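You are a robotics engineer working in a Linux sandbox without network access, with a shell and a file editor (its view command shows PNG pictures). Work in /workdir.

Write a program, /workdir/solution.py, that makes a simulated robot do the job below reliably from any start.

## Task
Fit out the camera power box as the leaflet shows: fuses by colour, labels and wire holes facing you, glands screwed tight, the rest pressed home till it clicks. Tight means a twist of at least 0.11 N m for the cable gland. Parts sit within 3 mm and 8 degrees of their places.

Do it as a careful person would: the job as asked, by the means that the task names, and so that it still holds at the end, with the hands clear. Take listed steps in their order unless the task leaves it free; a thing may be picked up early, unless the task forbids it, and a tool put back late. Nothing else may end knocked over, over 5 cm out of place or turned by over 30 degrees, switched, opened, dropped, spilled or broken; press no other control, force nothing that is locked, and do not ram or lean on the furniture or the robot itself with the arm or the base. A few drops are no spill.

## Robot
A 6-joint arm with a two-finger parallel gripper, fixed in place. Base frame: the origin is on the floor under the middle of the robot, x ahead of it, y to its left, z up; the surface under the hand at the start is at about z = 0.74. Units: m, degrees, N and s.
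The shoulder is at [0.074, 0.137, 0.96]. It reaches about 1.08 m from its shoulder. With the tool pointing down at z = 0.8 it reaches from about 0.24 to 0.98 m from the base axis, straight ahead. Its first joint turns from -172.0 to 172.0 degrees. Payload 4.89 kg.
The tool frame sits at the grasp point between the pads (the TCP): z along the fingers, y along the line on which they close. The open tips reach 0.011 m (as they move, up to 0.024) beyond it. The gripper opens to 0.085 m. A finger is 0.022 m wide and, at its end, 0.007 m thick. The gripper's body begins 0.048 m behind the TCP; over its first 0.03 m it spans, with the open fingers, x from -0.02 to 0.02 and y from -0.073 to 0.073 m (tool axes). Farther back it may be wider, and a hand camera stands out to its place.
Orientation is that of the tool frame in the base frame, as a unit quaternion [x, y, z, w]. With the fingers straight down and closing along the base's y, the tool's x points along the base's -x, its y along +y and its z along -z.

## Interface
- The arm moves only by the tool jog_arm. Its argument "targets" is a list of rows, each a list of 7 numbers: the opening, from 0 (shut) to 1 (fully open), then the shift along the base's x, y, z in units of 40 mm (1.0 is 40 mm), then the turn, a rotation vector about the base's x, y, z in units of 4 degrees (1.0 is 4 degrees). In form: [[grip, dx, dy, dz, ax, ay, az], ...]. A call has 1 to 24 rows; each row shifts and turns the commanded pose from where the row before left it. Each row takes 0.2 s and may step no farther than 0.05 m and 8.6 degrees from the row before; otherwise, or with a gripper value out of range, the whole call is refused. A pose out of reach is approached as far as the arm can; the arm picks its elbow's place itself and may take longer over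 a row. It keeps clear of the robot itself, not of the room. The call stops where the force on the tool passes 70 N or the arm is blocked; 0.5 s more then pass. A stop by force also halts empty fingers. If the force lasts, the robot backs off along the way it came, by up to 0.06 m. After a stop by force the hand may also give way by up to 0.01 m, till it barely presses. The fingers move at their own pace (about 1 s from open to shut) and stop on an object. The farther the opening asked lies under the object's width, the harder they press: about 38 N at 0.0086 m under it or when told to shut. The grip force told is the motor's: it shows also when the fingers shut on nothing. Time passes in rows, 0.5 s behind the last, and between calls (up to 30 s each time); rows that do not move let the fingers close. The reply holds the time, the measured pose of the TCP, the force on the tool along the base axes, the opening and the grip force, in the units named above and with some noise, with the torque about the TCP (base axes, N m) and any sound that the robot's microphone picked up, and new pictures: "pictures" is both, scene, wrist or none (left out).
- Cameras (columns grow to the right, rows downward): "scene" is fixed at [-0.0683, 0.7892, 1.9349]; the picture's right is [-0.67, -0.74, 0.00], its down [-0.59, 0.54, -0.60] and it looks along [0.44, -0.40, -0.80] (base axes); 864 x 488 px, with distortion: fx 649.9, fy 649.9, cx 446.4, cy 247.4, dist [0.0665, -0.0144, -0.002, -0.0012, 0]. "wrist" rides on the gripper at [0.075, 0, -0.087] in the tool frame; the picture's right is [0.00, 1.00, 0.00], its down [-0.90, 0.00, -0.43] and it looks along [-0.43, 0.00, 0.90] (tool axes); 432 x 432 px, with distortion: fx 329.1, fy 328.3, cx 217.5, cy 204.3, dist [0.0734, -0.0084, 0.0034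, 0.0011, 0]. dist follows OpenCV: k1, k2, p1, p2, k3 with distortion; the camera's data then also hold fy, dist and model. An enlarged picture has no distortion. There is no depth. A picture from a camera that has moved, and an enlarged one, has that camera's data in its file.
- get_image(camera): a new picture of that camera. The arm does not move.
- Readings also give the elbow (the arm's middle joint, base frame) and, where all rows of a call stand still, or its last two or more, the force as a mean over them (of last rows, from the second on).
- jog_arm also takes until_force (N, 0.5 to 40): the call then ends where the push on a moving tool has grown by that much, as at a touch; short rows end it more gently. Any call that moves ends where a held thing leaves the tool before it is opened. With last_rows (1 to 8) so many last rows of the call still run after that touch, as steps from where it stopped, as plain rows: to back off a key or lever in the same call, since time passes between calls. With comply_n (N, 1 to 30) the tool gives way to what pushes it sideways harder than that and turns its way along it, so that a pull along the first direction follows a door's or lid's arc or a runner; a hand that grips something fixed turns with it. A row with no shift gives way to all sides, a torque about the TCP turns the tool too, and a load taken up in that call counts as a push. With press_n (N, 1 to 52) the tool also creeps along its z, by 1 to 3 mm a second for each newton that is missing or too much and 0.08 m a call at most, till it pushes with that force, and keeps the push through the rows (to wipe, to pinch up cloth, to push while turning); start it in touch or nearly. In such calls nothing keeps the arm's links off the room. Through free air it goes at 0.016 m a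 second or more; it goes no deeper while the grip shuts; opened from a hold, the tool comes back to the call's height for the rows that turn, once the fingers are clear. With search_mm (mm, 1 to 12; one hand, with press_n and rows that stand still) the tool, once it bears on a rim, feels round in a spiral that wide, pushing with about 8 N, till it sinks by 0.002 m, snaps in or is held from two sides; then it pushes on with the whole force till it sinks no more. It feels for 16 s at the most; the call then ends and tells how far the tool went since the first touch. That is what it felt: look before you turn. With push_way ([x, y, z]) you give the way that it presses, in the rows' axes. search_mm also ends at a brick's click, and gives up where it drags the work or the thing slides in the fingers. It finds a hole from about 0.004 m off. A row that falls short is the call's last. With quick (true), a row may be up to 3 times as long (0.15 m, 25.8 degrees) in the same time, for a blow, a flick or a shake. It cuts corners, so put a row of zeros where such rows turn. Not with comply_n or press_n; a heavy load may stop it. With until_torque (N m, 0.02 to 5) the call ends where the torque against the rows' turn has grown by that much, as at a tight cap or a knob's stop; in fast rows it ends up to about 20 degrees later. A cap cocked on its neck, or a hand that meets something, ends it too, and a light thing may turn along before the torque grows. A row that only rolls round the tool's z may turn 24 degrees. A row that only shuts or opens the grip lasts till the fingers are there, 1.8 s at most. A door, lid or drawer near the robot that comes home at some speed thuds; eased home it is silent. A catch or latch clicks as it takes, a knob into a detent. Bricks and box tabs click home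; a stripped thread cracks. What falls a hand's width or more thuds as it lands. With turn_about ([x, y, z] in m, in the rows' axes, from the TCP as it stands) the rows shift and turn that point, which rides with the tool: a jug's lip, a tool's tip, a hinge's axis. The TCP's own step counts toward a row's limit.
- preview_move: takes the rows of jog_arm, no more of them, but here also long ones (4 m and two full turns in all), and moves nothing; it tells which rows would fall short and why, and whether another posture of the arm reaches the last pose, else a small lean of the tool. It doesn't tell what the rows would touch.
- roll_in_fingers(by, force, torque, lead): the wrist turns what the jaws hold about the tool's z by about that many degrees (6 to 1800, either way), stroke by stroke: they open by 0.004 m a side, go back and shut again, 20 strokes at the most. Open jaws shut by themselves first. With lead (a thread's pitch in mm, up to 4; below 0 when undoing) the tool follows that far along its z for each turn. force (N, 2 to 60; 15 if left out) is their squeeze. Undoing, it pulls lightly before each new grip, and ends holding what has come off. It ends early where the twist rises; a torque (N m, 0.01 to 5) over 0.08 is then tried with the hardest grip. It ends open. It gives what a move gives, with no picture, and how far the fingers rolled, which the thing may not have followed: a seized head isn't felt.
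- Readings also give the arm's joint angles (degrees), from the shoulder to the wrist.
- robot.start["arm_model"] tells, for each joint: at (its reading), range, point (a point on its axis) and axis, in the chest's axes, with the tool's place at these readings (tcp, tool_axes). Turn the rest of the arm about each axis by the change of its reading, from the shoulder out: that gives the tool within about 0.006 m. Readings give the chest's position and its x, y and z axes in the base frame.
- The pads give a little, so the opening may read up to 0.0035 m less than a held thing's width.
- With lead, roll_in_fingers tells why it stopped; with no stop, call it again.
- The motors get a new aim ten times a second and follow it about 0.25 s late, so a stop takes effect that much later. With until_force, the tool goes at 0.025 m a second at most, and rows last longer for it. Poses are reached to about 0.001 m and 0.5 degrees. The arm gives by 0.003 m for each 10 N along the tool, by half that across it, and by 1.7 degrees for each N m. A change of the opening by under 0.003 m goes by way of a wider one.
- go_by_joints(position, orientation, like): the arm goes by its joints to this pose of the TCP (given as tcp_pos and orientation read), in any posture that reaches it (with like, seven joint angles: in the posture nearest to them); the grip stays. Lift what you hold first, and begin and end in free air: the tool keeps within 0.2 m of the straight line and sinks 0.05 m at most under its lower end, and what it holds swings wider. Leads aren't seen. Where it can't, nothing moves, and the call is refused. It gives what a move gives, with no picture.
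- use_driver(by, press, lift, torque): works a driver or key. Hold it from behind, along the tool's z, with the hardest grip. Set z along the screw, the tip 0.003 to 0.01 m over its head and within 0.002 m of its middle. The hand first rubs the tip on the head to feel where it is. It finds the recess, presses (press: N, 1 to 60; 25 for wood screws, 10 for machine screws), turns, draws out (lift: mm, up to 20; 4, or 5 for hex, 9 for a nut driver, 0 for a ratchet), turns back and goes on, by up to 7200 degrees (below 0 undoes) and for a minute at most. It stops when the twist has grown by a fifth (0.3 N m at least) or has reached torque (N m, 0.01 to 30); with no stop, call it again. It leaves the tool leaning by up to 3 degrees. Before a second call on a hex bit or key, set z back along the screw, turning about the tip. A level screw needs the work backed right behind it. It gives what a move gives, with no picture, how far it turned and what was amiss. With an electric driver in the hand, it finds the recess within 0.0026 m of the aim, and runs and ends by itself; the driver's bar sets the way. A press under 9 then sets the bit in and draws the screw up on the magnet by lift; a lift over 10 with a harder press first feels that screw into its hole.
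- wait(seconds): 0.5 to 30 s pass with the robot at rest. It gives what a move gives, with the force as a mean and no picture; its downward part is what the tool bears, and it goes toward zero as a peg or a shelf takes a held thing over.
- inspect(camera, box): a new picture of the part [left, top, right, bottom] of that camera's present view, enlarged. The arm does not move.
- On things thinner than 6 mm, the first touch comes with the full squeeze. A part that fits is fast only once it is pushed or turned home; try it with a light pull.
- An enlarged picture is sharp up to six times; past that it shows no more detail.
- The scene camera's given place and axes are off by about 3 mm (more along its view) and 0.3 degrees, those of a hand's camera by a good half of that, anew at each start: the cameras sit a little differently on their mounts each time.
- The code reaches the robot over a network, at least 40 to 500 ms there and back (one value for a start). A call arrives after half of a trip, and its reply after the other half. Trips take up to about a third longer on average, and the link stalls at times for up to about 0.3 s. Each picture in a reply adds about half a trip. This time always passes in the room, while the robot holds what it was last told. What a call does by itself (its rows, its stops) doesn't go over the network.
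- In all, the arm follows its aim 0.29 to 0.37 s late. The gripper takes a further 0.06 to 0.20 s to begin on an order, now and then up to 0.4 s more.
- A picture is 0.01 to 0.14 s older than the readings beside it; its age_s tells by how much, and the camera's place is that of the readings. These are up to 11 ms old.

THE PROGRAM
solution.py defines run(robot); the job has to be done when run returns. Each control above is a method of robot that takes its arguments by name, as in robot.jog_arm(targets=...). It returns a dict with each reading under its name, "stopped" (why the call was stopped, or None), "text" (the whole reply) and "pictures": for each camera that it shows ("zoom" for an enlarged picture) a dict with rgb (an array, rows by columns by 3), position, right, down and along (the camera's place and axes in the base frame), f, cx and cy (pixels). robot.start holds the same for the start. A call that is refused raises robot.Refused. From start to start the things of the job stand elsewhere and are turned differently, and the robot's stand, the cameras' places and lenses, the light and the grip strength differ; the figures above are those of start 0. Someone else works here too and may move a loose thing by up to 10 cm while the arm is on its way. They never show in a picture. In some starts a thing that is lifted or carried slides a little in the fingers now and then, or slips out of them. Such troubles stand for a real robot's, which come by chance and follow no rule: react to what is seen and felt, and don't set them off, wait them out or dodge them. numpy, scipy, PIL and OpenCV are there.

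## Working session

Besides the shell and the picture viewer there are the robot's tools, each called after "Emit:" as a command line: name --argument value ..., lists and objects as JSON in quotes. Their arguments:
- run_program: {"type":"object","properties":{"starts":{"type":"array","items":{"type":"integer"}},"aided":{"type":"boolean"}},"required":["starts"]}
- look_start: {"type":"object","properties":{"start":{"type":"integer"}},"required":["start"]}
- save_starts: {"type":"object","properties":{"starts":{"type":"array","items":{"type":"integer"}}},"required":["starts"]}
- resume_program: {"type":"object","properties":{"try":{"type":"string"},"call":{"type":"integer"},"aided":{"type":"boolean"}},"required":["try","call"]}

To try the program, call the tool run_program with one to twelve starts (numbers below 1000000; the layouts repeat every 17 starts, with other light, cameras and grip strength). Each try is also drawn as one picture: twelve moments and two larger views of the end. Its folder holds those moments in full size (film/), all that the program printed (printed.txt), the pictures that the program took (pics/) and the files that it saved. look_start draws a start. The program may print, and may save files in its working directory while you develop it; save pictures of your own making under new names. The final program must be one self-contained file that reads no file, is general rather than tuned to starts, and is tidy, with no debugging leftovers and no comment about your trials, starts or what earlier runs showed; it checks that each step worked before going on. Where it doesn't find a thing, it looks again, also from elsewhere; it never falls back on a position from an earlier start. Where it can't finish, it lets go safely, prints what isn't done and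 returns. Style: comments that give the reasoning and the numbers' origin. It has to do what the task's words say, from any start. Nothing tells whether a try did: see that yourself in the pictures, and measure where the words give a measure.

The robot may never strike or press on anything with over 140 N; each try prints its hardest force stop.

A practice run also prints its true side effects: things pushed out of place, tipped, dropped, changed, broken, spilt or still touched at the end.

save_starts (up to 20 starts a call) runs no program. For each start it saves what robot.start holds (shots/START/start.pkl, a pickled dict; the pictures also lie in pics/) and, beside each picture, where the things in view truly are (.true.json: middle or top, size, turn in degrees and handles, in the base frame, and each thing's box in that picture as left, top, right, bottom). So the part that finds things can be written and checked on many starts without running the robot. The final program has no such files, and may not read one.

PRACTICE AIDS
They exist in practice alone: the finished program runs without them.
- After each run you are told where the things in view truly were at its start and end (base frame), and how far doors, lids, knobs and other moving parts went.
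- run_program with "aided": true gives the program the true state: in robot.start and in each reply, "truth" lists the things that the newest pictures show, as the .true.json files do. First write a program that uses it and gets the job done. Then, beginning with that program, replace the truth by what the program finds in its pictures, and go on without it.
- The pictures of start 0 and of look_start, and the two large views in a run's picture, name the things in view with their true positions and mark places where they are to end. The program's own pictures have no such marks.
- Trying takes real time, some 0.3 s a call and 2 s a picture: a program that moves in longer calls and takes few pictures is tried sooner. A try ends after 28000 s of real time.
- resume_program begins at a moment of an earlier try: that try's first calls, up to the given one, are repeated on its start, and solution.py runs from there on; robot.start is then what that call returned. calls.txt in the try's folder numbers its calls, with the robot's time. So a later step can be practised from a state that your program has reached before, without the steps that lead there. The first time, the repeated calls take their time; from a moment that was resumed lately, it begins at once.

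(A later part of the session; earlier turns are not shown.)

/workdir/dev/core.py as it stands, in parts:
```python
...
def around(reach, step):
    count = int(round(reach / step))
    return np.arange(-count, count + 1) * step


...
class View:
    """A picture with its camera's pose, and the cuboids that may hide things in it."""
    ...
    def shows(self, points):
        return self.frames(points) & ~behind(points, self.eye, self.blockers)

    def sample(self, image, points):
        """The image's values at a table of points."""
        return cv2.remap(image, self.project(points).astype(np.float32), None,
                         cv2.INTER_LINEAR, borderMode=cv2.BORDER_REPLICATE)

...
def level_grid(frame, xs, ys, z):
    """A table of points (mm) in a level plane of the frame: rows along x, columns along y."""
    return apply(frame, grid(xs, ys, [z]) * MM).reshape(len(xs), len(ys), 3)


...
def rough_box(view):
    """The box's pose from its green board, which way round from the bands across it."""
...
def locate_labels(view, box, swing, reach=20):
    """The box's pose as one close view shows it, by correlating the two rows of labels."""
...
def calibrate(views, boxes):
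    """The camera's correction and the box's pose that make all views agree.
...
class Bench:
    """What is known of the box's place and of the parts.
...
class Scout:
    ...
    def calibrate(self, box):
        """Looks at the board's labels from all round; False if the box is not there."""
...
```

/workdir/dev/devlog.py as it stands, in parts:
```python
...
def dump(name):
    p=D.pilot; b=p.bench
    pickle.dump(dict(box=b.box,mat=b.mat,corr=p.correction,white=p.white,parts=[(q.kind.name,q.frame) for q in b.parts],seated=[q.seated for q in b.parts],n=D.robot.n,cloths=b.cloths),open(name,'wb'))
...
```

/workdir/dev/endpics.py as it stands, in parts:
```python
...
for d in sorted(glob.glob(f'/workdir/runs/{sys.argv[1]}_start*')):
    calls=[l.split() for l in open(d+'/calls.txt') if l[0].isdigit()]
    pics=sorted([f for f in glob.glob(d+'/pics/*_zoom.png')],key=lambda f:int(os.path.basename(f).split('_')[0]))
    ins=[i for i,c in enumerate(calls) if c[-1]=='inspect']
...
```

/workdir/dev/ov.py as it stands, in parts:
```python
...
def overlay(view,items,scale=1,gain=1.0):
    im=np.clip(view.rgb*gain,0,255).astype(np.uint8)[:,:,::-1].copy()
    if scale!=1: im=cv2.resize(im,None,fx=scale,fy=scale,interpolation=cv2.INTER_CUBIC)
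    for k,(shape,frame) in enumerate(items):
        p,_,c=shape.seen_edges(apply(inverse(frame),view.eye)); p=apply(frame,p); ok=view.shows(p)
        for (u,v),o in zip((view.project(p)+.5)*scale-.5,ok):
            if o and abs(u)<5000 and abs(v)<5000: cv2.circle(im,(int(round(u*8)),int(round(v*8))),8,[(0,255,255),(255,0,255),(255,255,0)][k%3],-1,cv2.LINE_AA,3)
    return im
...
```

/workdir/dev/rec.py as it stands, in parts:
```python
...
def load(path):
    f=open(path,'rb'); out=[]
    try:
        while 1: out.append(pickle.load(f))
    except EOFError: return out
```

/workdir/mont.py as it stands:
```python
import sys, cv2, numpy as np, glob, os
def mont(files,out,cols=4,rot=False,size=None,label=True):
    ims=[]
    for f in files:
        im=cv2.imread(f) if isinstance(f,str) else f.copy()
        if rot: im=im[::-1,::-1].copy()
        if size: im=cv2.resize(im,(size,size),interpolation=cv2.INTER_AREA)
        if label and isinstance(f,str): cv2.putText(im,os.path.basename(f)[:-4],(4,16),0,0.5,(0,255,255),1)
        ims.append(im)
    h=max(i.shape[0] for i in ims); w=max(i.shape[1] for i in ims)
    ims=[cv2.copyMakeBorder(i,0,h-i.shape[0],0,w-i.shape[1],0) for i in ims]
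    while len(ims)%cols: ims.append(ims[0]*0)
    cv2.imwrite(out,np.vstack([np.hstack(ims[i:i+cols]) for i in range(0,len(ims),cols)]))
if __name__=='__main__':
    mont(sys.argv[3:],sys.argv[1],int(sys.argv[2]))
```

Emit:
run_program --starts '[56,58,59,60,61,1014,2018,3022,4026,5030,6017,7010]'

```text
start 56: the program ran to its end; ended at 1700 s after 905 calls; force stops 0; side effects: none; picture: runs/016_start56/film.png
truly, at the start (base frame, m): standby battery middle [0.551, -0.124, 0.778], turned 56.0 degrees; purple blade fuse middle [0.509, 0.349, 0.751], turned -71.0 degrees; green terminal block middle [0.589, 0.496, 0.759], turned -70.0 degrees; orange blade fuse middle [0.517, 0.427, 0.751], turned 158.0 degrees; green terminal block middle [0.475, 0.542, 0.751], turned 150.0 degrees; red blade fuse middle [0.577, 0.288, 0.751], turned 35.0 degrees; green terminal block middle [0.785, 0.12, 0.759], turned -124.0 degrees; purple blade fuse middle [0.472, 0.489, 0.743], turned 57.0 degrees; green terminal block middle [0.647, 0.302, 0.759], turned -88.0 degrees; pink blade fuse middle [0.547, 0.379, 0.751], turned -28.0 degrees; green terminal block middle [0.519, 0.087, 0.759], turned -135.0 degrees; plug-in relay middle [0.526, 0.499, 0.764], turned -129.0 degrees; plug-in relay middle [0.458, 0.242, 0.754], turned 180.0 degrees; surge guard middle [0.593, 0.368, 0.769], turned 12.0 degrees; fuse cover middle [0.75, 0.39, 0.762], turned -90.0 degrees; red terminal cap middle [0.468, 0.064, 0.747], turned -115.0 degrees
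truly, at the end (base frame, m): standby battery middle [0.683, 0.047, 0.784], turned -90.0 degrees; purple blade fuse middle [0.643, 0.237, 0.772], turned 90.0 degrees; green terminal block middle [0.596, 0.156, 0.77], turned -90.0 degrees; orange blade fuse middle [0.642, 0.21, 0.773], turned 90.0 degrees; green terminal block middle [0.596, 0.21, 0.77], turned -90.0 degrees; red blade fuse middle [0.643, 0.183, 0.772], turned 90.0 degrees; green terminal block middle [0.596, 0.129, 0.77], turned -91.0 degrees; purple blade fuse middle [0.642, 0.156, 0.773], turned 90.0 degrees; green terminal block middle [0.596, 0.183, 0.77], turned -90.0 degrees; pink blade fuse middle [0.642, 0.129, 0.773], turned 90.0 degrees; green terminal block middle [0.596, 0.237, 0.77], turned -90.0 degrees; plug-in relay middle [0.696, 0.233, 0.775], turned -90.0 degrees; plug-in relay middle [0.696, 0.188, 0.775], turned -90.0 degrees; surge guard middle [0.696, 0.135, 0.78], turned -90.0 degrees; fuse cover middle [0.642, 0.183, 0.771], turned -90.0 degrees; red terminal cap middle [0.716, 0.047, 0.814], turned -155.0 degrees
Looking again for the red fuse: the red fuse has shifted too far in the fingers.
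The box is fitted out.

start 58: the program ran to its end; ended at 1349 s after 819 calls; force stops 0; side effects: none; picture: runs/016_start58/film.png
truly, at the start (base frame, m): standby battery middle [0.507, -0.021, 0.778], turned -61.0 degrees; purple blade fuse middle [0.53, 0.456, 0.751], turned -55.0 degrees; green terminal block middle [0.583, 0.685, 0.751], turned 67.0 degrees; orange blade fuse middle [0.595, 0.621, 0.751], turned 41.0 degrees; green terminal block middle [0.522, 0.696, 0.751], turned 179.0 degrees; red blade fuse middle [0.609, 0.515, 0.755], turned -8.0 degrees; green terminal block middle [0.657, 0.631, 0.759], turned 3.0 degrees; purple blade fuse middle [0.56, 0.587, 0.759], turned -90.0 degrees; green terminal block middle [0.514, 0.426, 0.759], turned -107.0 degrees; pink blade fuse middle [0.461, 0.507, 0.743], turned 169.0 degrees; green terminal block middle [0.65, 0.467, 0.759], turned -63.0 degrees; plug-in relay middle [0.5, 0.643, 0.764], turned -62.0 degrees; plug-in relay middle [0.473, 0.42, 0.756], turned -174.0 degrees; surge guard middle [0.511, 0.557, 0.769], turned -62.0 degrees; fuse cover middle [0.771, 0.629, 0.762], turned 165.0 degrees; red terminal cap middle [0.555, 0.084, 0.755], turned -19.0 degrees
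truly, at the end (base frame, m): standby battery middle [0.684, 0.197, 0.784], turned -90.0 degrees; purple blade fuse middle [0.643, 0.305, 0.772], turned 90.0 degrees; green terminal block middle [0.596, 0.386, 0.77], turned -90.0 degrees; orange blade fuse middle [0.642, 0.359, 0.772], turned 90.0 degrees; green terminal block middle [0.597, 0.305, 0.77], turned -90.0 degrees; red blade fuse middle [0.642, 0.332, 0.773], turned 90.0 degrees; green terminal block middle [0.597, 0.359, 0.77], turned -90.0 degrees; purple blade fuse middle [0.643, 0.386, 0.772], turned -90.0 degrees; green terminal block middle [0.597, 0.278, 0.77], turned -89.0 degrees; pink blade fuse middle [0.643, 0.278, 0.772], turned 90.0 degrees; green terminal block middle [0.597, 0.332, 0.77], turned -89.0 degrees; plug-in relay middle [0.697, 0.337, 0.775], turned -90.0 degrees; plug-in relay middle [0.696, 0.383, 0.776], turned -90.0 degrees; surge guard middle [0.697, 0.285, 0.78], turned -90.0 degrees; fuse cover middle [0.643, 0.332, 0.771], turned -90.0 degrees; red terminal cap middle [0.717, 0.197, 0.814], turned -23.0 degrees
The box is fitted out.

start 59: the program ran to its end; ended at 1530 s after 864 calls; force stops 0; side effects: none; picture: runs/016_start59/film.png
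truly, at the start (base frame, m): standby battery middle [0.626, 0.011, 0.778], turned 121.0 degrees; purple blade fuse middle [0.619, 0.392, 0.751], turned -62.0 degrees; green terminal block middle [0.687, 0.44, 0.759], turned 51.0 degrees; orange blade fuse middle [0.678, 0.626, 0.743], turned -121.0 degrees; green terminal block middle [0.556, 0.49, 0.751], turned 138.0 degrees; red blade fuse middle [0.62, 0.468, 0.751], turned 117.0 degrees; green terminal block middle [0.565, 0.414, 0.751], turned 114.0 degrees; purple blade fuse middle [0.561, 0.544, 0.743], turned 148.0 degrees; green terminal block middle [0.63, 0.321, 0.759], turned 1.0 degrees; pink blade fuse middle [0.67, 0.511, 0.758], turned -179.0 degrees; green terminal block middle [0.611, 0.269, 0.759], turned 174.0 degrees; plug-in relay middle [0.74, 0.678, 0.756], turned -172.0 degrees; plug-in relay middle [0.85, 0.596, 0.764], turned 159.0 degrees; surge guard middle [0.678, 0.56, 0.769], turned -155.0 degrees; fuse cover middle [0.85, 0.49, 0.762], turned -90.0 degrees; red terminal cap middle [0.571, 0.171, 0.747], turned -72.0 degrees
truly, at the end (base frame, m): standby battery middle [0.785, 0.147, 0.784], turned -90.0 degrees; purple blade fuse middle [0.744, 0.255, 0.773], turned 90.0 degrees; green terminal block middle [0.697, 0.282, 0.77], turned -90.0 degrees; orange blade fuse middle [0.743, 0.309, 0.773], turned 90.0 degrees; green terminal block middle [0.697, 0.255, 0.77], turned -89.0 degrees; red blade fuse middle [0.744, 0.282, 0.773], turned 90.0 degrees; green terminal block middle [0.697, 0.228, 0.77], turned -90.0 degrees; purple blade fuse middle [0.743, 0.336, 0.772], turned 90.0 degrees; green terminal block middle [0.697, 0.309, 0.77], turned -89.0 degrees; pink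 blade fuse middle [0.743, 0.228, 0.773], turned 90.0 degrees; green terminal block middle [0.697, 0.336, 0.77], turned -90.0 degrees; plug-in relay middle [0.797, 0.333, 0.775], turned -89.0 degrees; plug-in relay middle [0.797, 0.287, 0.775], turned -89.0 degrees; surge guard middle [0.797, 0.235, 0.78], turned -90.0 degrees; fuse cover middle [0.743, 0.282, 0.771], turned -90.0 degrees; red terminal cap middle [0.818, 0.148, 0.814], turned -88.0 degrees
Looking again for the pink fuse: the pink fuse does not go into its place.
The box is fitted out.

start 60: the program ran to its end; ended at 1683 s after 932 calls; force stops 0; side effects: none; picture: runs/016_start60/film.png
truly, at the start (base frame, m): standby battery middle [0.768, -0.284, 0.77], turned 162.0 degrees; purple blade fuse middle [0.622, 0.33, 0.751], turned 115.0 degrees; green terminal block middle [0.569, 0.443, 0.751], turned -53.0 degrees; orange blade fuse middle [0.563, 0.515, 0.743], turned -43.0 degrees; green terminal block middle [0.602, 0.553, 0.759], turned 47.0 degrees; red blade fuse middle [0.61, 0.428, 0.751], turned 8.0 degrees; green terminal block middle [0.565, 0.277, 0.751], turned 5.0 degrees; purple blade fuse middle [0.625, 0.465, 0.751], turned 45.0 degrees; green terminal block middle [0.698, 0.44, 0.759], turned -169.0 degrees; pink blade fuse middle [0.595, 0.481, 0.751], turned -51.0 degrees; green terminal block middle [0.689, 0.538, 0.759], turned 169.0 degrees; plug-in relay middle [0.756, 0.574, 0.756], turned 14.0 degrees; plug-in relay middle [0.633, 0.636, 0.756], turned 76.0 degrees; surge guard middle [0.608, 0.38, 0.769], turned 158.0 degrees; fuse cover middle [0.85, 0.44, 0.762], turned -90.0 degrees; red terminal cap middle [0.828, -0.257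, 0.747], turned 75.0 degrees
truly, at the end (base frame, m): standby battery middle [0.785, 0.098, 0.784], turned -90.0 degrees; purple blade fuse middle [0.743, 0.287, 0.772], turned 90.0 degrees; green terminal block middle [0.697, 0.179, 0.77], turned -90.0 degrees; orange blade fuse middle [0.744, 0.26, 0.772], turned 90.0 degrees; green terminal block middle [0.697, 0.233, 0.77], turned -90.0 degrees; red blade fuse middle [0.743, 0.233, 0.772], turned 90.0 degrees; green terminal block middle [0.697, 0.26, 0.77], turned -90.0 degrees; purple blade fuse middle [0.743, 0.206, 0.773], turned 90.0 degrees; green terminal block middle [0.697, 0.287, 0.77], turned -89.0 degrees; pink blade fuse middle [0.743, 0.179, 0.772], turned 90.0 degrees; green terminal block middle [0.697, 0.206, 0.77], turned -90.0 degrees; plug-in relay middle [0.797, 0.238, 0.774], turned -90.0 degrees; plug-in relay middle [0.797, 0.284, 0.775], turned -89.0 degrees; surge guard middle [0.797, 0.186, 0.78], turned -90.0 degrees; fuse cover middle [0.743, 0.233, 0.771], turned -90.0 degrees; red terminal cap middle [0.818, 0.098, 0.814], turned 143.0 degrees
Looking again for the purple fuse: the purple fuse is not where it was.
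Looking again for the relay: the relay has slid and needs a new grip.
Looking again for the relay: the relay has slid and needs a new grip.
Looking again for the battery: the part slipped out on the way.
Looking again for the red cap: the part slipped out on the way.
The box is fitted out.

start 61: the program ran to its end; ended at 1690 s after 856 calls; force stops 0; side effects: none; picture: runs/016_start61/film.png
truly, at the start (base frame, m): standby battery middle [0.511, -0.01, 0.778], turned 82.0 degrees; purple blade fuse middle [0.384, 0.488, 0.743], turned 23.0 degrees; green terminal block middle [0.366, 0.393, 0.751], turned -93.0 degrees; orange blade fuse middle [0.392, 0.595, 0.743], turned 98.0 degrees; green terminal block middle [0.401, 0.464, 0.759], turned -148.0 degrees; red blade fuse middle [0.486, 0.451, 0.751], turned -27.0 degrees; green terminal block middle [0.439, 0.615, 0.751], turned -33.0 degrees; purple blade fuse middle [0.442, 0.56, 0.751], turned -86.0 degrees; green terminal block middle [0.358, 0.441, 0.751], turned 167.0 degrees; pink blade fuse middle [0.363, 0.479, 0.743], turned 82.0 degrees; green terminal block middle [0.643, 0.621, 0.751], turned -111.0 degrees; plug-in relay middle [0.483, 0.602, 0.756], turned -55.0 degrees; plug-in relay middle [0.354, 0.231, 0.754], turned -20.0 degrees; surge guard middle [0.489, 0.405, 0.769], turned 102.0 degrees; fuse cover middle [0.65, 0.44, 0.762], turned -90.0 degrees; red terminal cap middle [0.405, 0.015, 0.755], turned -145.0 degrees
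truly, at the end (base frame, m): standby battery middle [0.584, 0.097, 0.784], turned -90.0 degrees; purple blade fuse middle [0.541, 0.205, 0.772], turned 90.0 degrees; green terminal block middle [0.496, 0.233, 0.77], turned -90.0 degrees; orange blade fuse middle [0.542, 0.259, 0.772], turned 90.0 degrees; green terminal block middle [0.496, 0.287, 0.77], turned -89.0 degrees; red blade fuse middle [0.543, 0.232, 0.772], turned 90.0 degrees; green terminal block middle [0.496, 0.179, 0.77], turned -90.0 degrees; purple blade fuse middle [0.542, 0.286, 0.772], turned 90.0 degrees; green terminal block middle [0.496, 0.206, 0.77], turned -90.0 degrees; pink blade fuse middle [0.542, 0.178, 0.773], turned 90.0 degrees; green terminal block middle [0.496, 0.26, 0.77], turned -90.0 degrees; plug-in relay middle [0.596, 0.283, 0.775], turned -90.0 degrees; plug-in relay middle [0.596, 0.238, 0.775], turned -90.0 degrees; surge guard middle [0.596, 0.185, 0.78], turned -90.0 degrees; fuse cover middle [0.542, 0.232, 0.771], turned -90.0 degrees; red terminal cap middle [0.617, 0.097, 0.814], turned -88.0 degrees
The box is fitted out.

start 1014: the program ran to its end; ended at 1593 s after 874 calls; force stops 0; side effects: none; picture: runs/016_start1014/film.png
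truly, at the start (base frame, m): standby battery middle [0.869, -0.158, 0.775], turned 22.0 degrees; purple blade fuse middle [0.547, 0.493, 0.751], turned -57.0 degrees; green terminal block middle [0.652, 0.42, 0.759], turned 136.0 degrees; orange blade fuse middle [0.621, 0.555, 0.751], turned -102.0 degrees; green terminal block middle [0.711, 0.531, 0.755], turned 29.0 degrees; red blade fuse middle [0.556, 0.437, 0.751], turned 164.0 degrees; green terminal block middle [0.617, 0.605, 0.759], turned 53.0 degrees; purple blade fuse middle [0.556, 0.557, 0.751], turned -87.0 degrees; green terminal block middle [0.556, 0.33, 0.759], turned -124.0 degrees; pink blade fuse middle [0.51, 0.461, 0.743], turned 32.0 degrees; green terminal block middle [0.65, 0.505, 0.759], turned 99.0 degrees; plug-in relay middle [0.526, 0.423, 0.756], turned 95.0 degrees; plug-in relay middle [0.707, 0.425, 0.764], turned 154.0 degrees; surge guard middle [0.651, 0.664, 0.761], turned -119.0 degrees; fuse cover middle [0.8, 0.49, 0.762], turned -90.0 degrees; red terminal cap middle [0.635, 0.072, 0.755], turned -11.0 degrees
truly, at the end (base frame, m): standby battery middle [0.734, 0.147, 0.784], turned -90.0 degrees; purple blade fuse middle [0.693, 0.256, 0.772], turned 90.0 degrees; green terminal block middle [0.647, 0.283, 0.77], turned -90.0 degrees; orange blade fuse middle [0.693, 0.31, 0.773], turned -90.0 degrees; green terminal block middle [0.647, 0.229, 0.77], turned -90.0 degrees; red blade fuse middle [0.694, 0.283, 0.773], turned 90.0 degrees; green terminal block middle [0.647, 0.31, 0.77], turned -90.0 degrees; purple blade fuse middle [0.692, 0.337, 0.772], turned 90.0 degrees; green terminal block middle [0.647, 0.337, 0.77], turned -89.0 degrees; pink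 blade fuse middle [0.693, 0.229, 0.772], turned 90.0 degrees; green terminal block middle [0.647, 0.256, 0.77], turned -90.0 degrees; plug-in relay middle [0.747, 0.288, 0.775], turned -89.0 degrees; plug-in relay middle [0.747, 0.334, 0.775], turned -90.0 degrees; surge guard middle [0.747, 0.236, 0.78], turned -90.0 degrees; fuse cover middle [0.693, 0.283, 0.771], turned -90.0 degrees; red terminal cap middle [0.767, 0.147, 0.814], turned -123.0 degrees
Looking again for the surge guard: the surge guard has slid and needs a new grip.
Looking again for the battery: the part slipped out on the way.
The box is fitted out.

start 2018: the program ran to its end; ended at 1715 s after 900 calls; force stops 0; side effects: none; picture: runs/016_start2018/film.png
truly, at the start (base frame, m): standby battery middle [0.501, 0.096, 0.778], turned 11.0 degrees; purple blade fuse middle [0.468, 0.439, 0.743], turned 176.0 degrees; green terminal block middle [0.509, 0.448, 0.759], turned 156.0 degrees; orange blade fuse middle [0.463, 0.635, 0.743], turned 138.0 degrees; green terminal block middle [0.47, 0.595, 0.751], turned -73.0 degrees; red blade fuse middle [0.572, 0.448, 0.751], turned -29.0 degrees; green terminal block middle [0.689, 0.681, 0.751], turned 115.0 degrees; purple blade fuse middle [0.54, 0.649, 0.751], turned 78.0 degrees; green terminal block middle [0.645, 0.63, 0.759], turned -17.0 degrees; pink blade fuse middle [0.51, 0.593, 0.751], turned -177.0 degrees; green terminal block middle [0.53, 0.337, 0.759], turned 176.0 degrees; plug-in relay middle [0.647, 0.558, 0.758], turned 96.0 degrees; plug-in relay middle [0.647, 0.481, 0.758], turned 108.0 degrees; surge guard middle [0.652, 0.746, 0.761], turned -12.0 degrees; fuse cover middle [0.764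, 0.62, 0.762], turned -170.0 degrees; red terminal cap middle [0.618, 0.06, 0.755], turned -41.0 degrees
truly, at the end (base frame, m): standby battery middle [0.684, 0.198, 0.784], turned -90.0 degrees; purple blade fuse middle [0.643, 0.386, 0.773], turned 90.0 degrees; green terminal block middle [0.597, 0.359, 0.77], turned -90.0 degrees; orange blade fuse middle [0.643, 0.359, 0.772], turned 90.0 degrees; green terminal block middle [0.597, 0.332, 0.77], turned -90.0 degrees; red blade fuse middle [0.643, 0.332, 0.772], turned 90.0 degrees; green terminal block middle [0.597, 0.305, 0.77], turned -91.0 degrees; purple blade fuse middle [0.643, 0.305, 0.772], turned 90.0 degrees; green terminal block middle [0.597, 0.278, 0.77], turned -90.0 degrees; pink blade fuse middle [0.642, 0.278, 0.773], turned 90.0 degrees; green terminal block middle [0.596, 0.386, 0.77], turned -91.0 degrees; plug-in relay middle [0.696, 0.383, 0.774], turned -89.0 degrees; plug-in relay middle [0.696, 0.337, 0.776], turned -89.0 degrees; surge guard middle [0.697, 0.285, 0.78], turned -91.0 degrees; fuse cover middle [0.643, 0.332, 0.771], turned -90.0 degrees; red terminal cap middle [0.717, 0.198, 0.814], turned 8.0 degrees
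Looking again for the terminal block: the terminal block is not where it was.
Looking again for the relay: the relay has slid and needs a new grip.
The box is fitted out.

start 3022: the program ran to its end; ended at 1787 s after 935 calls; force stops 0; side effects: none; picture: runs/016_start3022/film.png
truly, at the start (base frame, m): standby battery middle [0.631, -0.115, 0.778], turned -7.0 degrees; purple blade fuse middle [0.566, 0.39, 0.743], turned -104.0 degrees; green terminal block middle [0.611, 0.601, 0.751], turned 70.0 degrees; orange blade fuse middle [0.659, 0.546, 0.751], turned 100.0 degrees; green terminal block middle [0.618, 0.529, 0.759], turned 121.0 degrees; red blade fuse middle [0.685, 0.385, 0.751], turned 110.0 degrees; green terminal block middle [0.625, 0.241, 0.759], turned -149.0 degrees; purple blade fuse middle [0.566, 0.473, 0.743], turned -162.0 degrees; green terminal block middle [0.886, 0.548, 0.759], turned 87.0 degrees; pink blade fuse middle [0.623, 0.466, 0.751], turned 12.0 degrees; green terminal block middle [0.753, 0.349, 0.759], turned 88.0 degrees; plug-in relay middle [0.778, 0.622, 0.756], turned -171.0 degrees; plug-in relay middle [0.941, 0.152, 0.756], turned -155.0 degrees; surge guard middle [0.694, 0.652, 0.761], turned -70.0 degrees; fuse cover middle [0.85, 0.44, 0.762], turned -90.0 degrees; red terminal cap middle [0.612, 0.11, 0.755], turned -60.0 degrees
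truly, at the end (base frame, m): standby battery middle [0.785, 0.099, 0.784], turned -90.0 degrees; purple blade fuse middle [0.743, 0.287, 0.772], turned 90.0 degrees; green terminal block middle [0.697, 0.26, 0.77], turned -90.0 degrees; orange blade fuse middle [0.743, 0.26, 0.772], turned 90.0 degrees; green terminal block middle [0.697, 0.206, 0.77], turned -90.0 degrees; red blade fuse middle [0.743, 0.233, 0.773], turned 90.0 degrees; green terminal block middle [0.697, 0.287, 0.77], turned -90.0 degrees; purple blade fuse middle [0.743, 0.206, 0.773], turned 90.0 degrees; green terminal block middle [0.697, 0.179, 0.77], turned -90.0 degrees; pink blade fuse middle [0.743, 0.179, 0.773], turned 90.0 degrees; green terminal block middle [0.697, 0.233, 0.77], turned -90.0 degrees; plug-in relay middle [0.797, 0.238, 0.775], turned -90.0 degrees; plug-in relay middle [0.797, 0.285, 0.775], turned -90.0 degrees; surge guard middle [0.797, 0.186, 0.78], turned -90.0 degrees; fuse cover middle [0.743, 0.233, 0.771], turned -90.0 degrees; red terminal cap middle [0.818, 0.099, 0.814], turned -26.0 degrees
Looking again for the pink fuse: the pink fuse is not where it was.
The box is fitted out.

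start 4026: the program ran to its end; ended at 1398 s after 810 calls; force stops 0; side effects: none; picture: runs/016_start4026/film.png
truly, at the start (base frame, m): standby battery middle [0.409, 0.201, 0.77], turned -4.0 degrees; purple blade fuse middle [0.51, 0.511, 0.759], turned -90.0 degrees; green terminal block middle [0.502, 0.693, 0.751], turned -110.0 degrees; orange blade fuse middle [0.408, 0.683, 0.743], turned -178.0 degrees; green terminal block middle [0.598, 0.652, 0.759], turned 172.0 degrees; red blade fuse middle [0.477, 0.411, 0.751], turned -100.0 degrees; green terminal block middle [0.587, 0.745, 0.751], turned 44.0 degrees; purple blade fuse middle [0.482, 0.623, 0.751], turned -127.0 degrees; green terminal block middle [0.573, 0.693, 0.751], turned -36.0 degrees; pink blade fuse middle [0.54, 0.555, 0.751], turned 45.0 degrees; green terminal block middle [0.483, 0.359, 0.759], turned -158.0 degrees; plug-in relay middle [0.693, 0.618, 0.764], turned -127.0 degrees; plug-in relay middle [0.415, 0.296, 0.756], turned -68.0 degrees; surge guard middle [0.552, 0.478, 0.763], turned -63.0 degrees; fuse cover middle [0.451, 0.518, 0.762], turned 100.0 degrees; red terminal cap middle [0.556, 0.022, 0.755], turned 92.0 degrees
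truly, at the end (base frame, m): standby battery middle [0.634, 0.197, 0.784], turned -90.0 degrees; purple blade fuse middle [0.593, 0.387, 0.772], turned -90.0 degrees; green terminal block middle [0.546, 0.387, 0.77], turned -90.0 degrees; orange blade fuse middle [0.593, 0.36, 0.772], turned 90.0 degrees; green terminal block middle [0.546, 0.36, 0.77], turned -90.0 degrees; red blade fuse middle [0.592, 0.333, 0.773], turned 90.0 degrees; green terminal block middle [0.546, 0.306, 0.77], turned -90.0 degrees; purple blade fuse middle [0.592, 0.306, 0.772], turned 90.0 degrees; green terminal block middle [0.546, 0.279, 0.77], turned -90.0 degrees; pink blade fuse middle [0.593, 0.279, 0.772], turned 90.0 degrees; green terminal block middle [0.546, 0.333, 0.77], turned -90.0 degrees; plug-in relay middle [0.646, 0.384, 0.774], turned -90.0 degrees; plug-in relay middle [0.646, 0.337, 0.774], turned -90.0 degrees; surge guard middle [0.646, 0.285, 0.78], turned -90.0 degrees; fuse cover middle [0.592, 0.333, 0.771], turned 90.0 degrees; red terminal cap middle [0.667, 0.197, 0.814], turned 100.0 degrees
Looking again for the terminal block: the terminal block has slid and needs a new grip.
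The box is fitted out.

start 5030: the program ran to its end; ended at 1783 s after 988 calls; force stops 0; side effects: none; picture: runs/016_start5030/film.png
truly, at the start (base frame, m): standby battery middle [0.512, -0.08, 0.774], turned -67.0 degrees; purple blade fuse middle [0.643, 0.638, 0.751], turned -166.0 degrees; green terminal block middle [0.596, 0.581, 0.759], turned -106.0 degrees; orange blade fuse middle [0.689, 0.7, 0.751], turned -42.0 degrees; green terminal block middle [0.804, 0.375, 0.751], turned 178.0 degrees; red blade fuse middle [0.635, 0.496, 0.751], turned -98.0 degrees; green terminal block middle [0.526, 0.62, 0.759], turned -157.0 degrees; purple blade fuse middle [0.664, 0.77, 0.743], turned -37.0 degrees; green terminal block middle [0.708, 0.789, 0.751], turned 168.0 degrees; pink blade fuse middle [0.59, 0.622, 0.751], turned 146.0 degrees; green terminal block middle [0.563, 0.494, 0.759], turned -89.0 degrees; plug-in relay middle [0.516, 0.759, 0.756], turned -34.0 degrees; plug-in relay middle [0.469, 0.739, 0.756], turned 110.0 degrees; surge guard middle [0.476, 0.638, 0.762], turned -33.0 degrees; fuse cover middle [0.79, 0.67, 0.762], turned 176.0 degrees; red terminal cap middle [0.618, -0.024, 0.755], turned 18.0 degrees
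truly, at the end (base frame, m): standby battery middle [0.684, 0.247, 0.784], turned -90.0 degrees; purple blade fuse middle [0.642, 0.436, 0.772], turned 90.0 degrees; green terminal block middle [0.596, 0.382, 0.77], turned -91.0 degrees; orange blade fuse middle [0.642, 0.409, 0.773], turned 90.0 degrees; green terminal block middle [0.596, 0.436, 0.77], turned -91.0 degrees; red blade fuse middle [0.643, 0.382, 0.773], turned 90.0 degrees; green terminal block middle [0.596, 0.409, 0.77], turned -90.0 degrees; purple blade fuse middle [0.643, 0.355, 0.772], turned 90.0 degrees; green terminal block middle [0.596, 0.328, 0.77], turned -90.0 degrees; pink blade fuse middle [0.641, 0.328, 0.773], turned 90.0 degrees; green terminal block middle [0.596, 0.355, 0.77], turned -90.0 degrees; plug-in relay middle [0.696, 0.387, 0.774], turned -90.0 degrees; plug-in relay middle [0.696, 0.433, 0.775], turned -90.0 degrees; surge guard middle [0.696, 0.335, 0.78], turned -90.0 degrees; fuse cover middle [0.642, 0.382, 0.771], turned -90.0 degrees; red terminal cap middle [0.717, 0.247, 0.814], turned 77.0 degrees
Looking again for the gland: the gland has slid and needs a new grip.
Looking again for the relay: the relay has slid and needs a new grip.
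Looking again for the relay: the relay has slid and needs a new grip.
Looking again for the battery: the battery is not where it was.
The box is fitted out.

start 6017: the program ran to its end; ended at 1764 s after 1007 calls; force stops 0; side effects: none; picture: runs/016_start6017/film.png
truly, at the start (base frame, m): standby battery middle [0.614, -0.14, 0.778], turned 176.0 degrees; purple blade fuse middle [0.565, 0.484, 0.751], turned 39.0 degrees; green terminal block middle [0.647, 0.696, 0.751], turned 132.0 degrees; orange blade fuse middle [0.64, 0.601, 0.751], turned -13.0 degrees; green terminal block middle [0.564, 0.391, 0.759], turned -20.0 degrees; red blade fuse middle [0.57, 0.436, 0.751], turned -26.0 degrees; green terminal block middle [0.828, 0.256, 0.759], turned 49.0 degrees; purple blade fuse middle [0.561, 0.532, 0.751], turned -62.0 degrees; green terminal block middle [0.519, 0.425, 0.751], turned -78.0 degrees; pink blade fuse middle [0.625, 0.548, 0.751], turned 53.0 degrees; green terminal block middle [0.564, 0.683, 0.751], turned 140.0 degrees; plug-in relay middle [0.572, 0.607, 0.764], turned -38.0 degrees; plug-in relay middle [0.88, 0.22, 0.756], turned -61.0 degrees; surge guard middle [0.736, 0.631, 0.761], turned 169.0 degrees; fuse cover middle [0.8, 0.49, 0.762], turned -90.0 degrees; red terminal cap middle [0.763, -0.22, 0.747], turned 46.0 degrees
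truly, at the end (base frame, m): standby battery middle [0.734, 0.147, 0.784], turned -90.0 degrees; purple blade fuse middle [0.693, 0.256, 0.772], turned 90.0 degrees; green terminal block middle [0.646, 0.256, 0.77], turned -90.0 degrees; orange blade fuse middle [0.692, 0.31, 0.772], turned 90.0 degrees; green terminal block middle [0.646, 0.31, 0.77], turned -90.0 degrees; red blade fuse middle [0.692, 0.283, 0.772], turned 90.0 degrees; green terminal block middle [0.646, 0.283, 0.77], turned -90.0 degrees; purple blade fuse middle [0.693, 0.337, 0.772], turned 90.0 degrees; green terminal block middle [0.646, 0.337, 0.77], turned -90.0 degrees; pink blade fuse middle [0.692, 0.229, 0.772], turned 90.0 degrees; green terminal block middle [0.646, 0.229, 0.77], turned -90.0 degrees; plug-in relay middle [0.746, 0.288, 0.775], turned -90.0 degrees; plug-in relay middle [0.746, 0.334, 0.776], turned -90.0 degrees; surge guard middle [0.746, 0.236, 0.78], turned -89.0 degrees; fuse cover middle [0.692, 0.283, 0.771], turned -90.0 degrees; red terminal cap middle [0.767, 0.147, 0.814], turned 42.0 degrees
Looking again for the orange fuse: the fingers met something on their way to the orange fuse.
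Looking again for the orange fuse: the fingers met something on their way to the orange fuse.
Looking again for the orange fuse: the fingers met something on their way to the orange fuse.
Looking again for the orange fuse: the orange fuse met something on its way down.
Not fitted: grey cap

start 7010: the program ran to its end; ended at 2445 s after 1311 calls; force stops 0; side effects: none; picture: runs/016_start7010/film.png
truly, at the start (base frame, m): standby battery middle [0.845, -0.059, 0.777], turned 69.0 degrees; purple blade fuse middle [0.661, 0.544, 0.751], turned 117.0 degrees; green terminal block middle [0.56, 0.438, 0.751], turned 28.0 degrees; orange blade fuse middle [0.683, 0.672, 0.751], turned -99.0 degrees; green terminal block middle [0.557, 0.563, 0.751], turned 139.0 degrees; red blade fuse middle [0.603, 0.474, 0.751], turned 52.0 degrees; green terminal block middle [0.631, 0.382, 0.759], turned -116.0 degrees; purple blade fuse middle [0.627, 0.672, 0.751], turned -96.0 degrees; green terminal block middle [0.628, 0.509, 0.759], turned 165.0 degrees; pink blade fuse middle [0.581, 0.643, 0.743], turned 51.0 degrees; green terminal block middle [0.616, 0.645, 0.759], turned 83.0 degrees; plug-in relay middle [0.779, 0.784, 0.756], turned 3.0 degrees; plug-in relay middle [0.574, 0.748, 0.756], turned 90.0 degrees; surge guard middle [0.77, 0.571, 0.769], turned 17.0 degrees; fuse cover middle [0.85, 0.59, 0.762], turned -90.0 degrees; red terminal cap middle [0.571, 0.248, 0.747], turned 22.0 degrees
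truly, at the end (base frame, m): standby battery middle [0.682, 0.073, 0.769], turned 119.0 degrees; purple blade fuse middle [0.743, 0.355, 0.772], turned 90.0 degrees; green terminal block middle [0.696, 0.409, 0.77], turned -90.0 degrees; orange blade fuse middle [0.742, 0.409, 0.772], turned 90.0 degrees; green terminal block middle [0.696, 0.382, 0.77], turned -90.0 degrees; red blade fuse middle [0.743, 0.382, 0.773], turned 90.0 degrees; green terminal block middle [0.696, 0.328, 0.77], turned -90.0 degrees; purple blade fuse middle [0.743, 0.436, 0.772], turned 90.0 degrees; green terminal block middle [0.696, 0.436, 0.77], turned -90.0 degrees; pink blade fuse middle [0.742, 0.328, 0.772], turned 90.0 degrees; green terminal block middle [0.696, 0.355, 0.77], turned -90.0 degrees; plug-in relay middle [0.796, 0.388, 0.775], turned -90.0 degrees; plug-in relay middle [0.796, 0.434, 0.775], turned -90.0 degrees; surge guard middle [0.796, 0.335, 0.78], turned -91.0 degrees; fuse cover middle [0.742, 0.382, 0.771], turned -90.0 degrees; red terminal cap middle [0.571, 0.248, 0.747], turned 22.0 degrees
Looking again for the red fuse: the red fuse has slid and needs a new grip.
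Looking again for the relay: the relay has slid and needs a new grip.
Looking again for the battery: the battery has slipped out of the fingers.
Not fitted: battery, red cap, grey cap
```

```bash
cd /workdir; cp solution.py dev/solution_run016.py; python3 - <<'E'
import cv2,numpy as np
ims=[cv2.imread(f'/workdir/runs/016_start{s}/film.png')[600:] for s in (6017,7010)]
cv2.imwrite('/workdir/v/a.png',np.vstack(ims))
E
cat dev/devlog.py | head -70; cat dev/rec.py; cat dev/pics.py; ls dev
```

```text
# dev: log() that writes to the try's log and keeps overlays
import sys,pickle,os,traceback,re,time; sys.path.insert(0,'/workdir/dev'); from rec import Rec
np.set_printoptions(precision=2,suppress=True,linewidth=200)
class D: robot=None; h=None; n=0; start=int((re.findall(r'start(\d+)',os.getcwd()) or [0])[-1])
def dump(name):
    p=D.pilot; b=p.bench
    pickle.dump(dict(box=b.box,mat=b.mat,corr=p.correction,white=p.white,parts=[(q.kind.name,q.frame) for q in b.parts],seated=[q.seated for q in b.parts],n=D.robot.n,cloths=b.cloths),open(name,'wb'))
def log(*a):
    if a[0]=='SURVEY done':
        D.h=a[1]; sc=D.h.scout; dump('state.pkl'); a=(a[0],{k.name:sc.missing(k) for k in sc.stock if sc.missing(k)})
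    if a[0]=='MOVE': os.makedirs('st',exist_ok=True); dump(f'st/{D.robot.n}.pkl'); a=(*a,f'#{D.robot.n}')
    if a[0]=='SETBACK': a=(*a,f'#{D.robot.n}')
    if len(a)>2 and isinstance(a[2],View):
        tag,part,view,frame=a[:4]; D.n+=1; tool=D.pilot.tool
        im=np.uint8(view.rgb)[:,:,::-1].copy(); p,_,c=part.kind.shape.seen_edges(apply(inverse(frame),view.eye)); p=apply(frame,p)
        for (u,v) in view.project(p[view.shows(p)]): cv2.circle(im,(int(round(u*8)),int(round(v*8))),8,(0,255,255),-1,cv2.LINE_AA,3)
        os.makedirs('ov',exist_ok=True); cv2.imwrite(f'ov/{D.robot.n:04d}_{tag.strip("?")}.jpg',im)
        pickle.dump((tag,D.robot.n,part.kind.name,part.frame,frame,tool,view.blockers),open('fits.pkl','ab'))
        d=(apply(frame,part.kind.shape.middle)-part.middle)@tool[:3,:3]/MM
        a=(tag,part.kind.name,f'#{D.robot.n}','d',d,'r',turn_between(part.frame,frame)@tool[:3,:3],np.array(a[4:]))
    D.robot.log(*a)
_pi=Pilot.__init__
def _init(s,robot): D.pilot=s; _pi(s,robot)
Pilot.__init__=_init
_run=run
def run(robot):
    D.robot=Rec(robot); t=time.process_time()
    try: _run(D.robot)
    except Exception: log(traceback.format_exc()); print('CRASH',traceback.format_exc()[-200:])
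    log('END cpu',round(time.process_time()-t))
"dev: records all calls, replies and pictures of a try"
import pickle, cv2, time, numpy as np
class Rec:
    def __init__(s,robot):
        s._r=robot; s.start=robot.start; s.Refused=robot.Refused; s.n=0; s.f=open('log.txt','w',buffering=1); s.p=open('rec.pkl','wb'); s.truth={}; s.last=None
        pickle.dump(('start',{},robot.start),s.p)
    def log(s,*a): print(*a,file=s.f)
    def __getattr__(s,name):
        def call(**k):
            r=getattr(s._r,name)(**k); s.n+=1; s.last=r
            pickle.dump((name,k,r),s.p); s.p.flush()
            if 'tcp_pos' in r and name not in('inspect','get_image'):
                extra=[l for l in r['text'].split('\n') if l and not l.startswith(('time_s','tcp_pos','orientation','force:','torque:','width','grip_force','joint angles','elbow','chest','joints allow','truth','mean force'))]
                o={a:(np.round(b,2).tolist()) for a,b in k.items() if a!='targets'}
                if 'targets' in k: o['rows']=len(k['targets']); o['d']=(np.sum(k['targets'],0)[1:4]*40).round(1).tolist()
                s.log(f"  #{s.n} {name} t={r['time_s']} {o} p={np.round(np.array(r['tcp_pos'])*1e3,1).tolist()} F={r.get('mean force',r['force'])} w={r['width']*1e3:.1f} g={r['grip_force']} {r['stopped'] or ''} {extra or ''}")
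            return r
        return call
def load(path):
    f=open(path,'rb'); out=[]
    try:
        while 1: out.append(pickle.load(f))
    except EOFError: return out
# pics.py out cols size RUN:START:lo-hi  raw pictures by call number
import sys,cv2,numpy as np; sys.path.insert(0,'/workdir/dev'); from rec import load
out,cols,sz=sys.argv[1],int(sys.argv[2]),int(sys.argv[3]); ims=[]
for a in sys.argv[4:]:
    r,s,ns=a.split(':'); R=load(f'/workdir/runs/{int(r):03d}_start{s}/rec.pkl')
    for n in ns.split(','):
        lo,hi=(map(int,n.split('-')) if '-' in n else (int(n),int(n)))
        for k in range(lo,min(hi+1,len(R))):
            for p in (R[k][2].get('pictures') or {}).values():
                im=cv2.resize(np.uint8(p['rgb'])[:,:,::-1],(sz,sz),interpolation=cv2.INTER_AREA); cv2.putText(im,f'{s}:{k}',(3,14),0,.5,(255,0,255),1); ims.append(im)
while len(ims)%cols: ims.append(ims[0]*0)
cv2.imwrite(out,np.vstack([np.hstack(ims[i:i+cols]) for i in range(0,len(ims),cols)]))
__pycache__
allf.pkl
ba.py
bat.py
cal0.npy
cal1.npy
cal10.npy
cal5.npy
core.py
ctx.sh
devlog.py
drop.py
ed.py
endpics.py
fakepop.py
fits0.pkl
fits1.pkl
holds.py
holds008.pkl
holdstat.py
inbox.py
lg.sh
lint.py
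m1.py
ov.py
ovs.py
pics.py
plans.py
prev.py
rec.py
sb.py
seat.py
selfc.py
slips.py
snatch.py
solution_run014.py
solution_run016.py
st.sh
stuck.py
t1.py
t10.py
t11.py
t12.py
t13.py
t14.py
t15.py
t16.py
t17.py
t18.pkl
t18.py
t19.py
t2.py
t20.py
t21.py
t22.py
t23.py
t24.py
t3.py
t4.py
t5.py
t6.py
t7.py
t8.py
t9.py
tail_exp1.py
tail_survey.py
x.py
```

View /workdir/v/a.png

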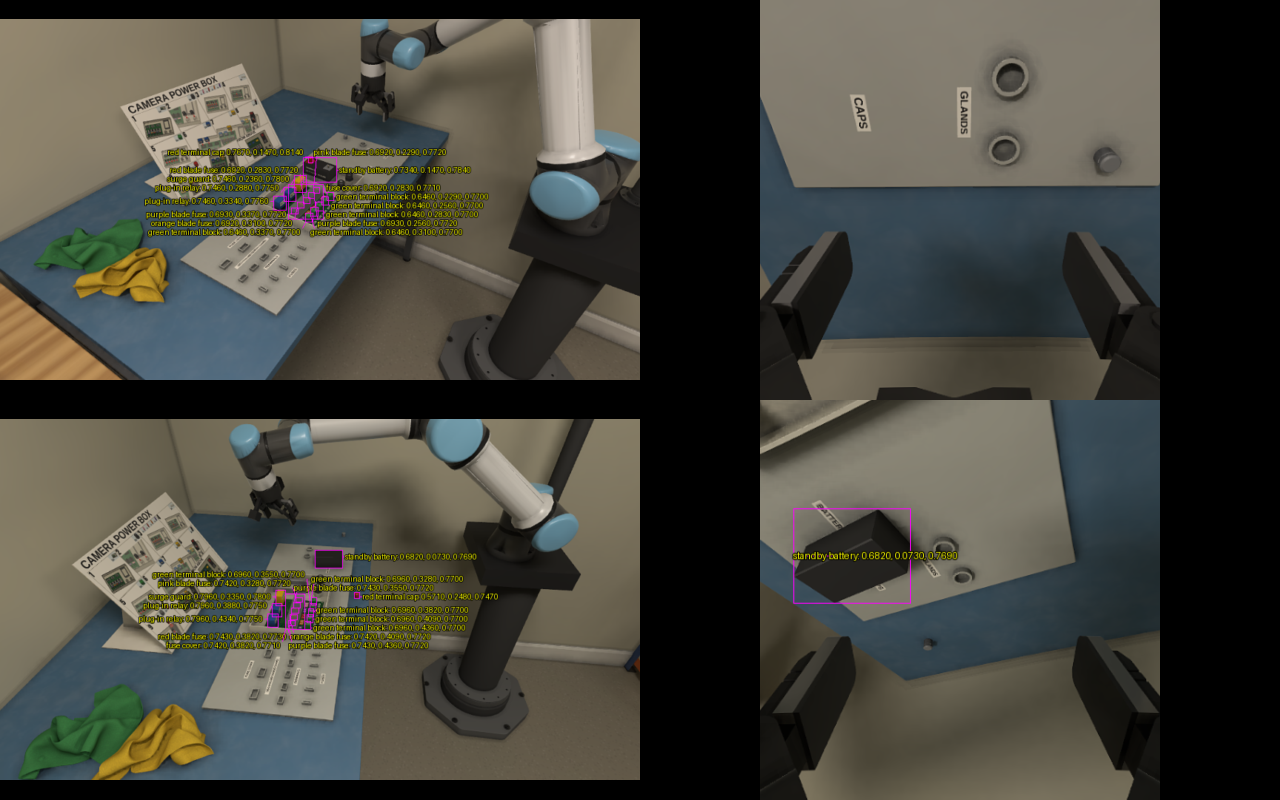

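```bash
cd /workdir/dev; cat > saved.py <<'E'
# offline access to the pictures of a try of the clean build
from ov import *
import json,os
def pic(f):
    p=json.load(open(f[:-4]+'.json')); p['rgb']=cv2.imread(f)[:,:,::-1]; return p
class Try:
    def __init__(s,run,start):
        s.d=d=f'/workdir/runs/{run}_start{start}'
        s.files=sorted(glob.glob(d+'/pics/*_zoom.png'),key=lambda f:int(os.path.basename(f).split('_')[0]))
        s.calls=[int(l.split()[0]) for l in open(d+'/calls.txt') if l.split()[-1]=='inspect']
        if not os.path.exists(d+'/cal.pkl'):
            for c in ('scene','wrist'):
                box=rough_box(View(pic(d+f'/pics/000_{c}.png')))
                if box is not None: break
            views,boxes=[],[]
            for f in s.files[:7]:
                v=View(pic(f)); b=locate_labels(v,box,1 if views else 8)
                if b is not None: box=b; views.append(v); boxes.append(b)
            corr,box,mis=calibrate(views,boxes); wide=View(pic(s.files[7]),corr)
            mat=level_grid(box,[-145,-130,-115,115,130],around(200,10),0).reshape(-1,3)
            pickle.dump((corr,box,np.median(wide.sample(wide.rgb,mat[None,wide.shows(mat)])[0],0)),open(d+'/cal.pkl','wb'))
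        s.corr,s.box,s.white=pickle.load(open(d+'/cal.pkl','rb')); s.bench=Bench(s.box)
        s.f=np.array([json.load(open(f[:-4]+'.json'))['f'] for f in s.files])
    def view(s,k): return View(pic(s.files[k]),s.corr,s.white)
def sheet(ims,cols,size,labels=None,out='/workdir/v/a.png'):
    ims=[cv2.resize(np.ascontiguousarray(i),(size,size),interpolation=cv2.INTER_AREA) for i in ims]
    for i,l in zip(ims,labels or []): cv2.putText(i,str(l),(2,13),0,0.45,(255,0,255),1)
    ims+=[0*ims[0]]*(-len(ims)%cols)
    cv2.imwrite(out,np.vstack([np.hstack(ims[i:i+cols]) for i in range(0,len(ims),cols)]))
E
cat > /tmp/a.py <<'E'
import sys; sys.path.insert(0,'/workdir/dev')
from saved import *
ims=[];L=[]
for s in (6017,7010):
    T=Try('016',s); wide=np.isclose(T.f,T.f[8],rtol=1e-3)
    print(s,T.white,T.box[:3,3],len(T.f),''.join('W' if w else '.' for w in wide))
    ks=[k for k in range(len(T.f)) if not wide[k]][-24:]
    ims+=[overlay(T.view(k),[],gain=1.4) for k in ks]; L+=ks
sheet(ims,12,125,L)
E
export OMP_NUM_THREADS=1 OPENBLAS_NUM_THREADS=1; python3 /tmp/a.py
```

```text
6017 [156.76 144.25 128.97] [0.7  0.23 0.75] 421 ....W...WWWWWWWWWWWWWWWW.......................................................................................................................................................................................................................WWWWWWWWWWWWWWWWWWWW................................................................WWWWWWWWWWWWWWWWWWWW......WWWWWWWWWWWWWWWW..................WWWWWWWWWWWWWWWWWWWW..................
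7010 [158.59 154.91 140.61] [0.75 0.33 0.75] 457 ........WWWWWWWWWWWWWWWW..............................................................................................................................................................................................................................................................................WWWWWWWWWWWWWWWWWWWW...............................................................................................................................................
```

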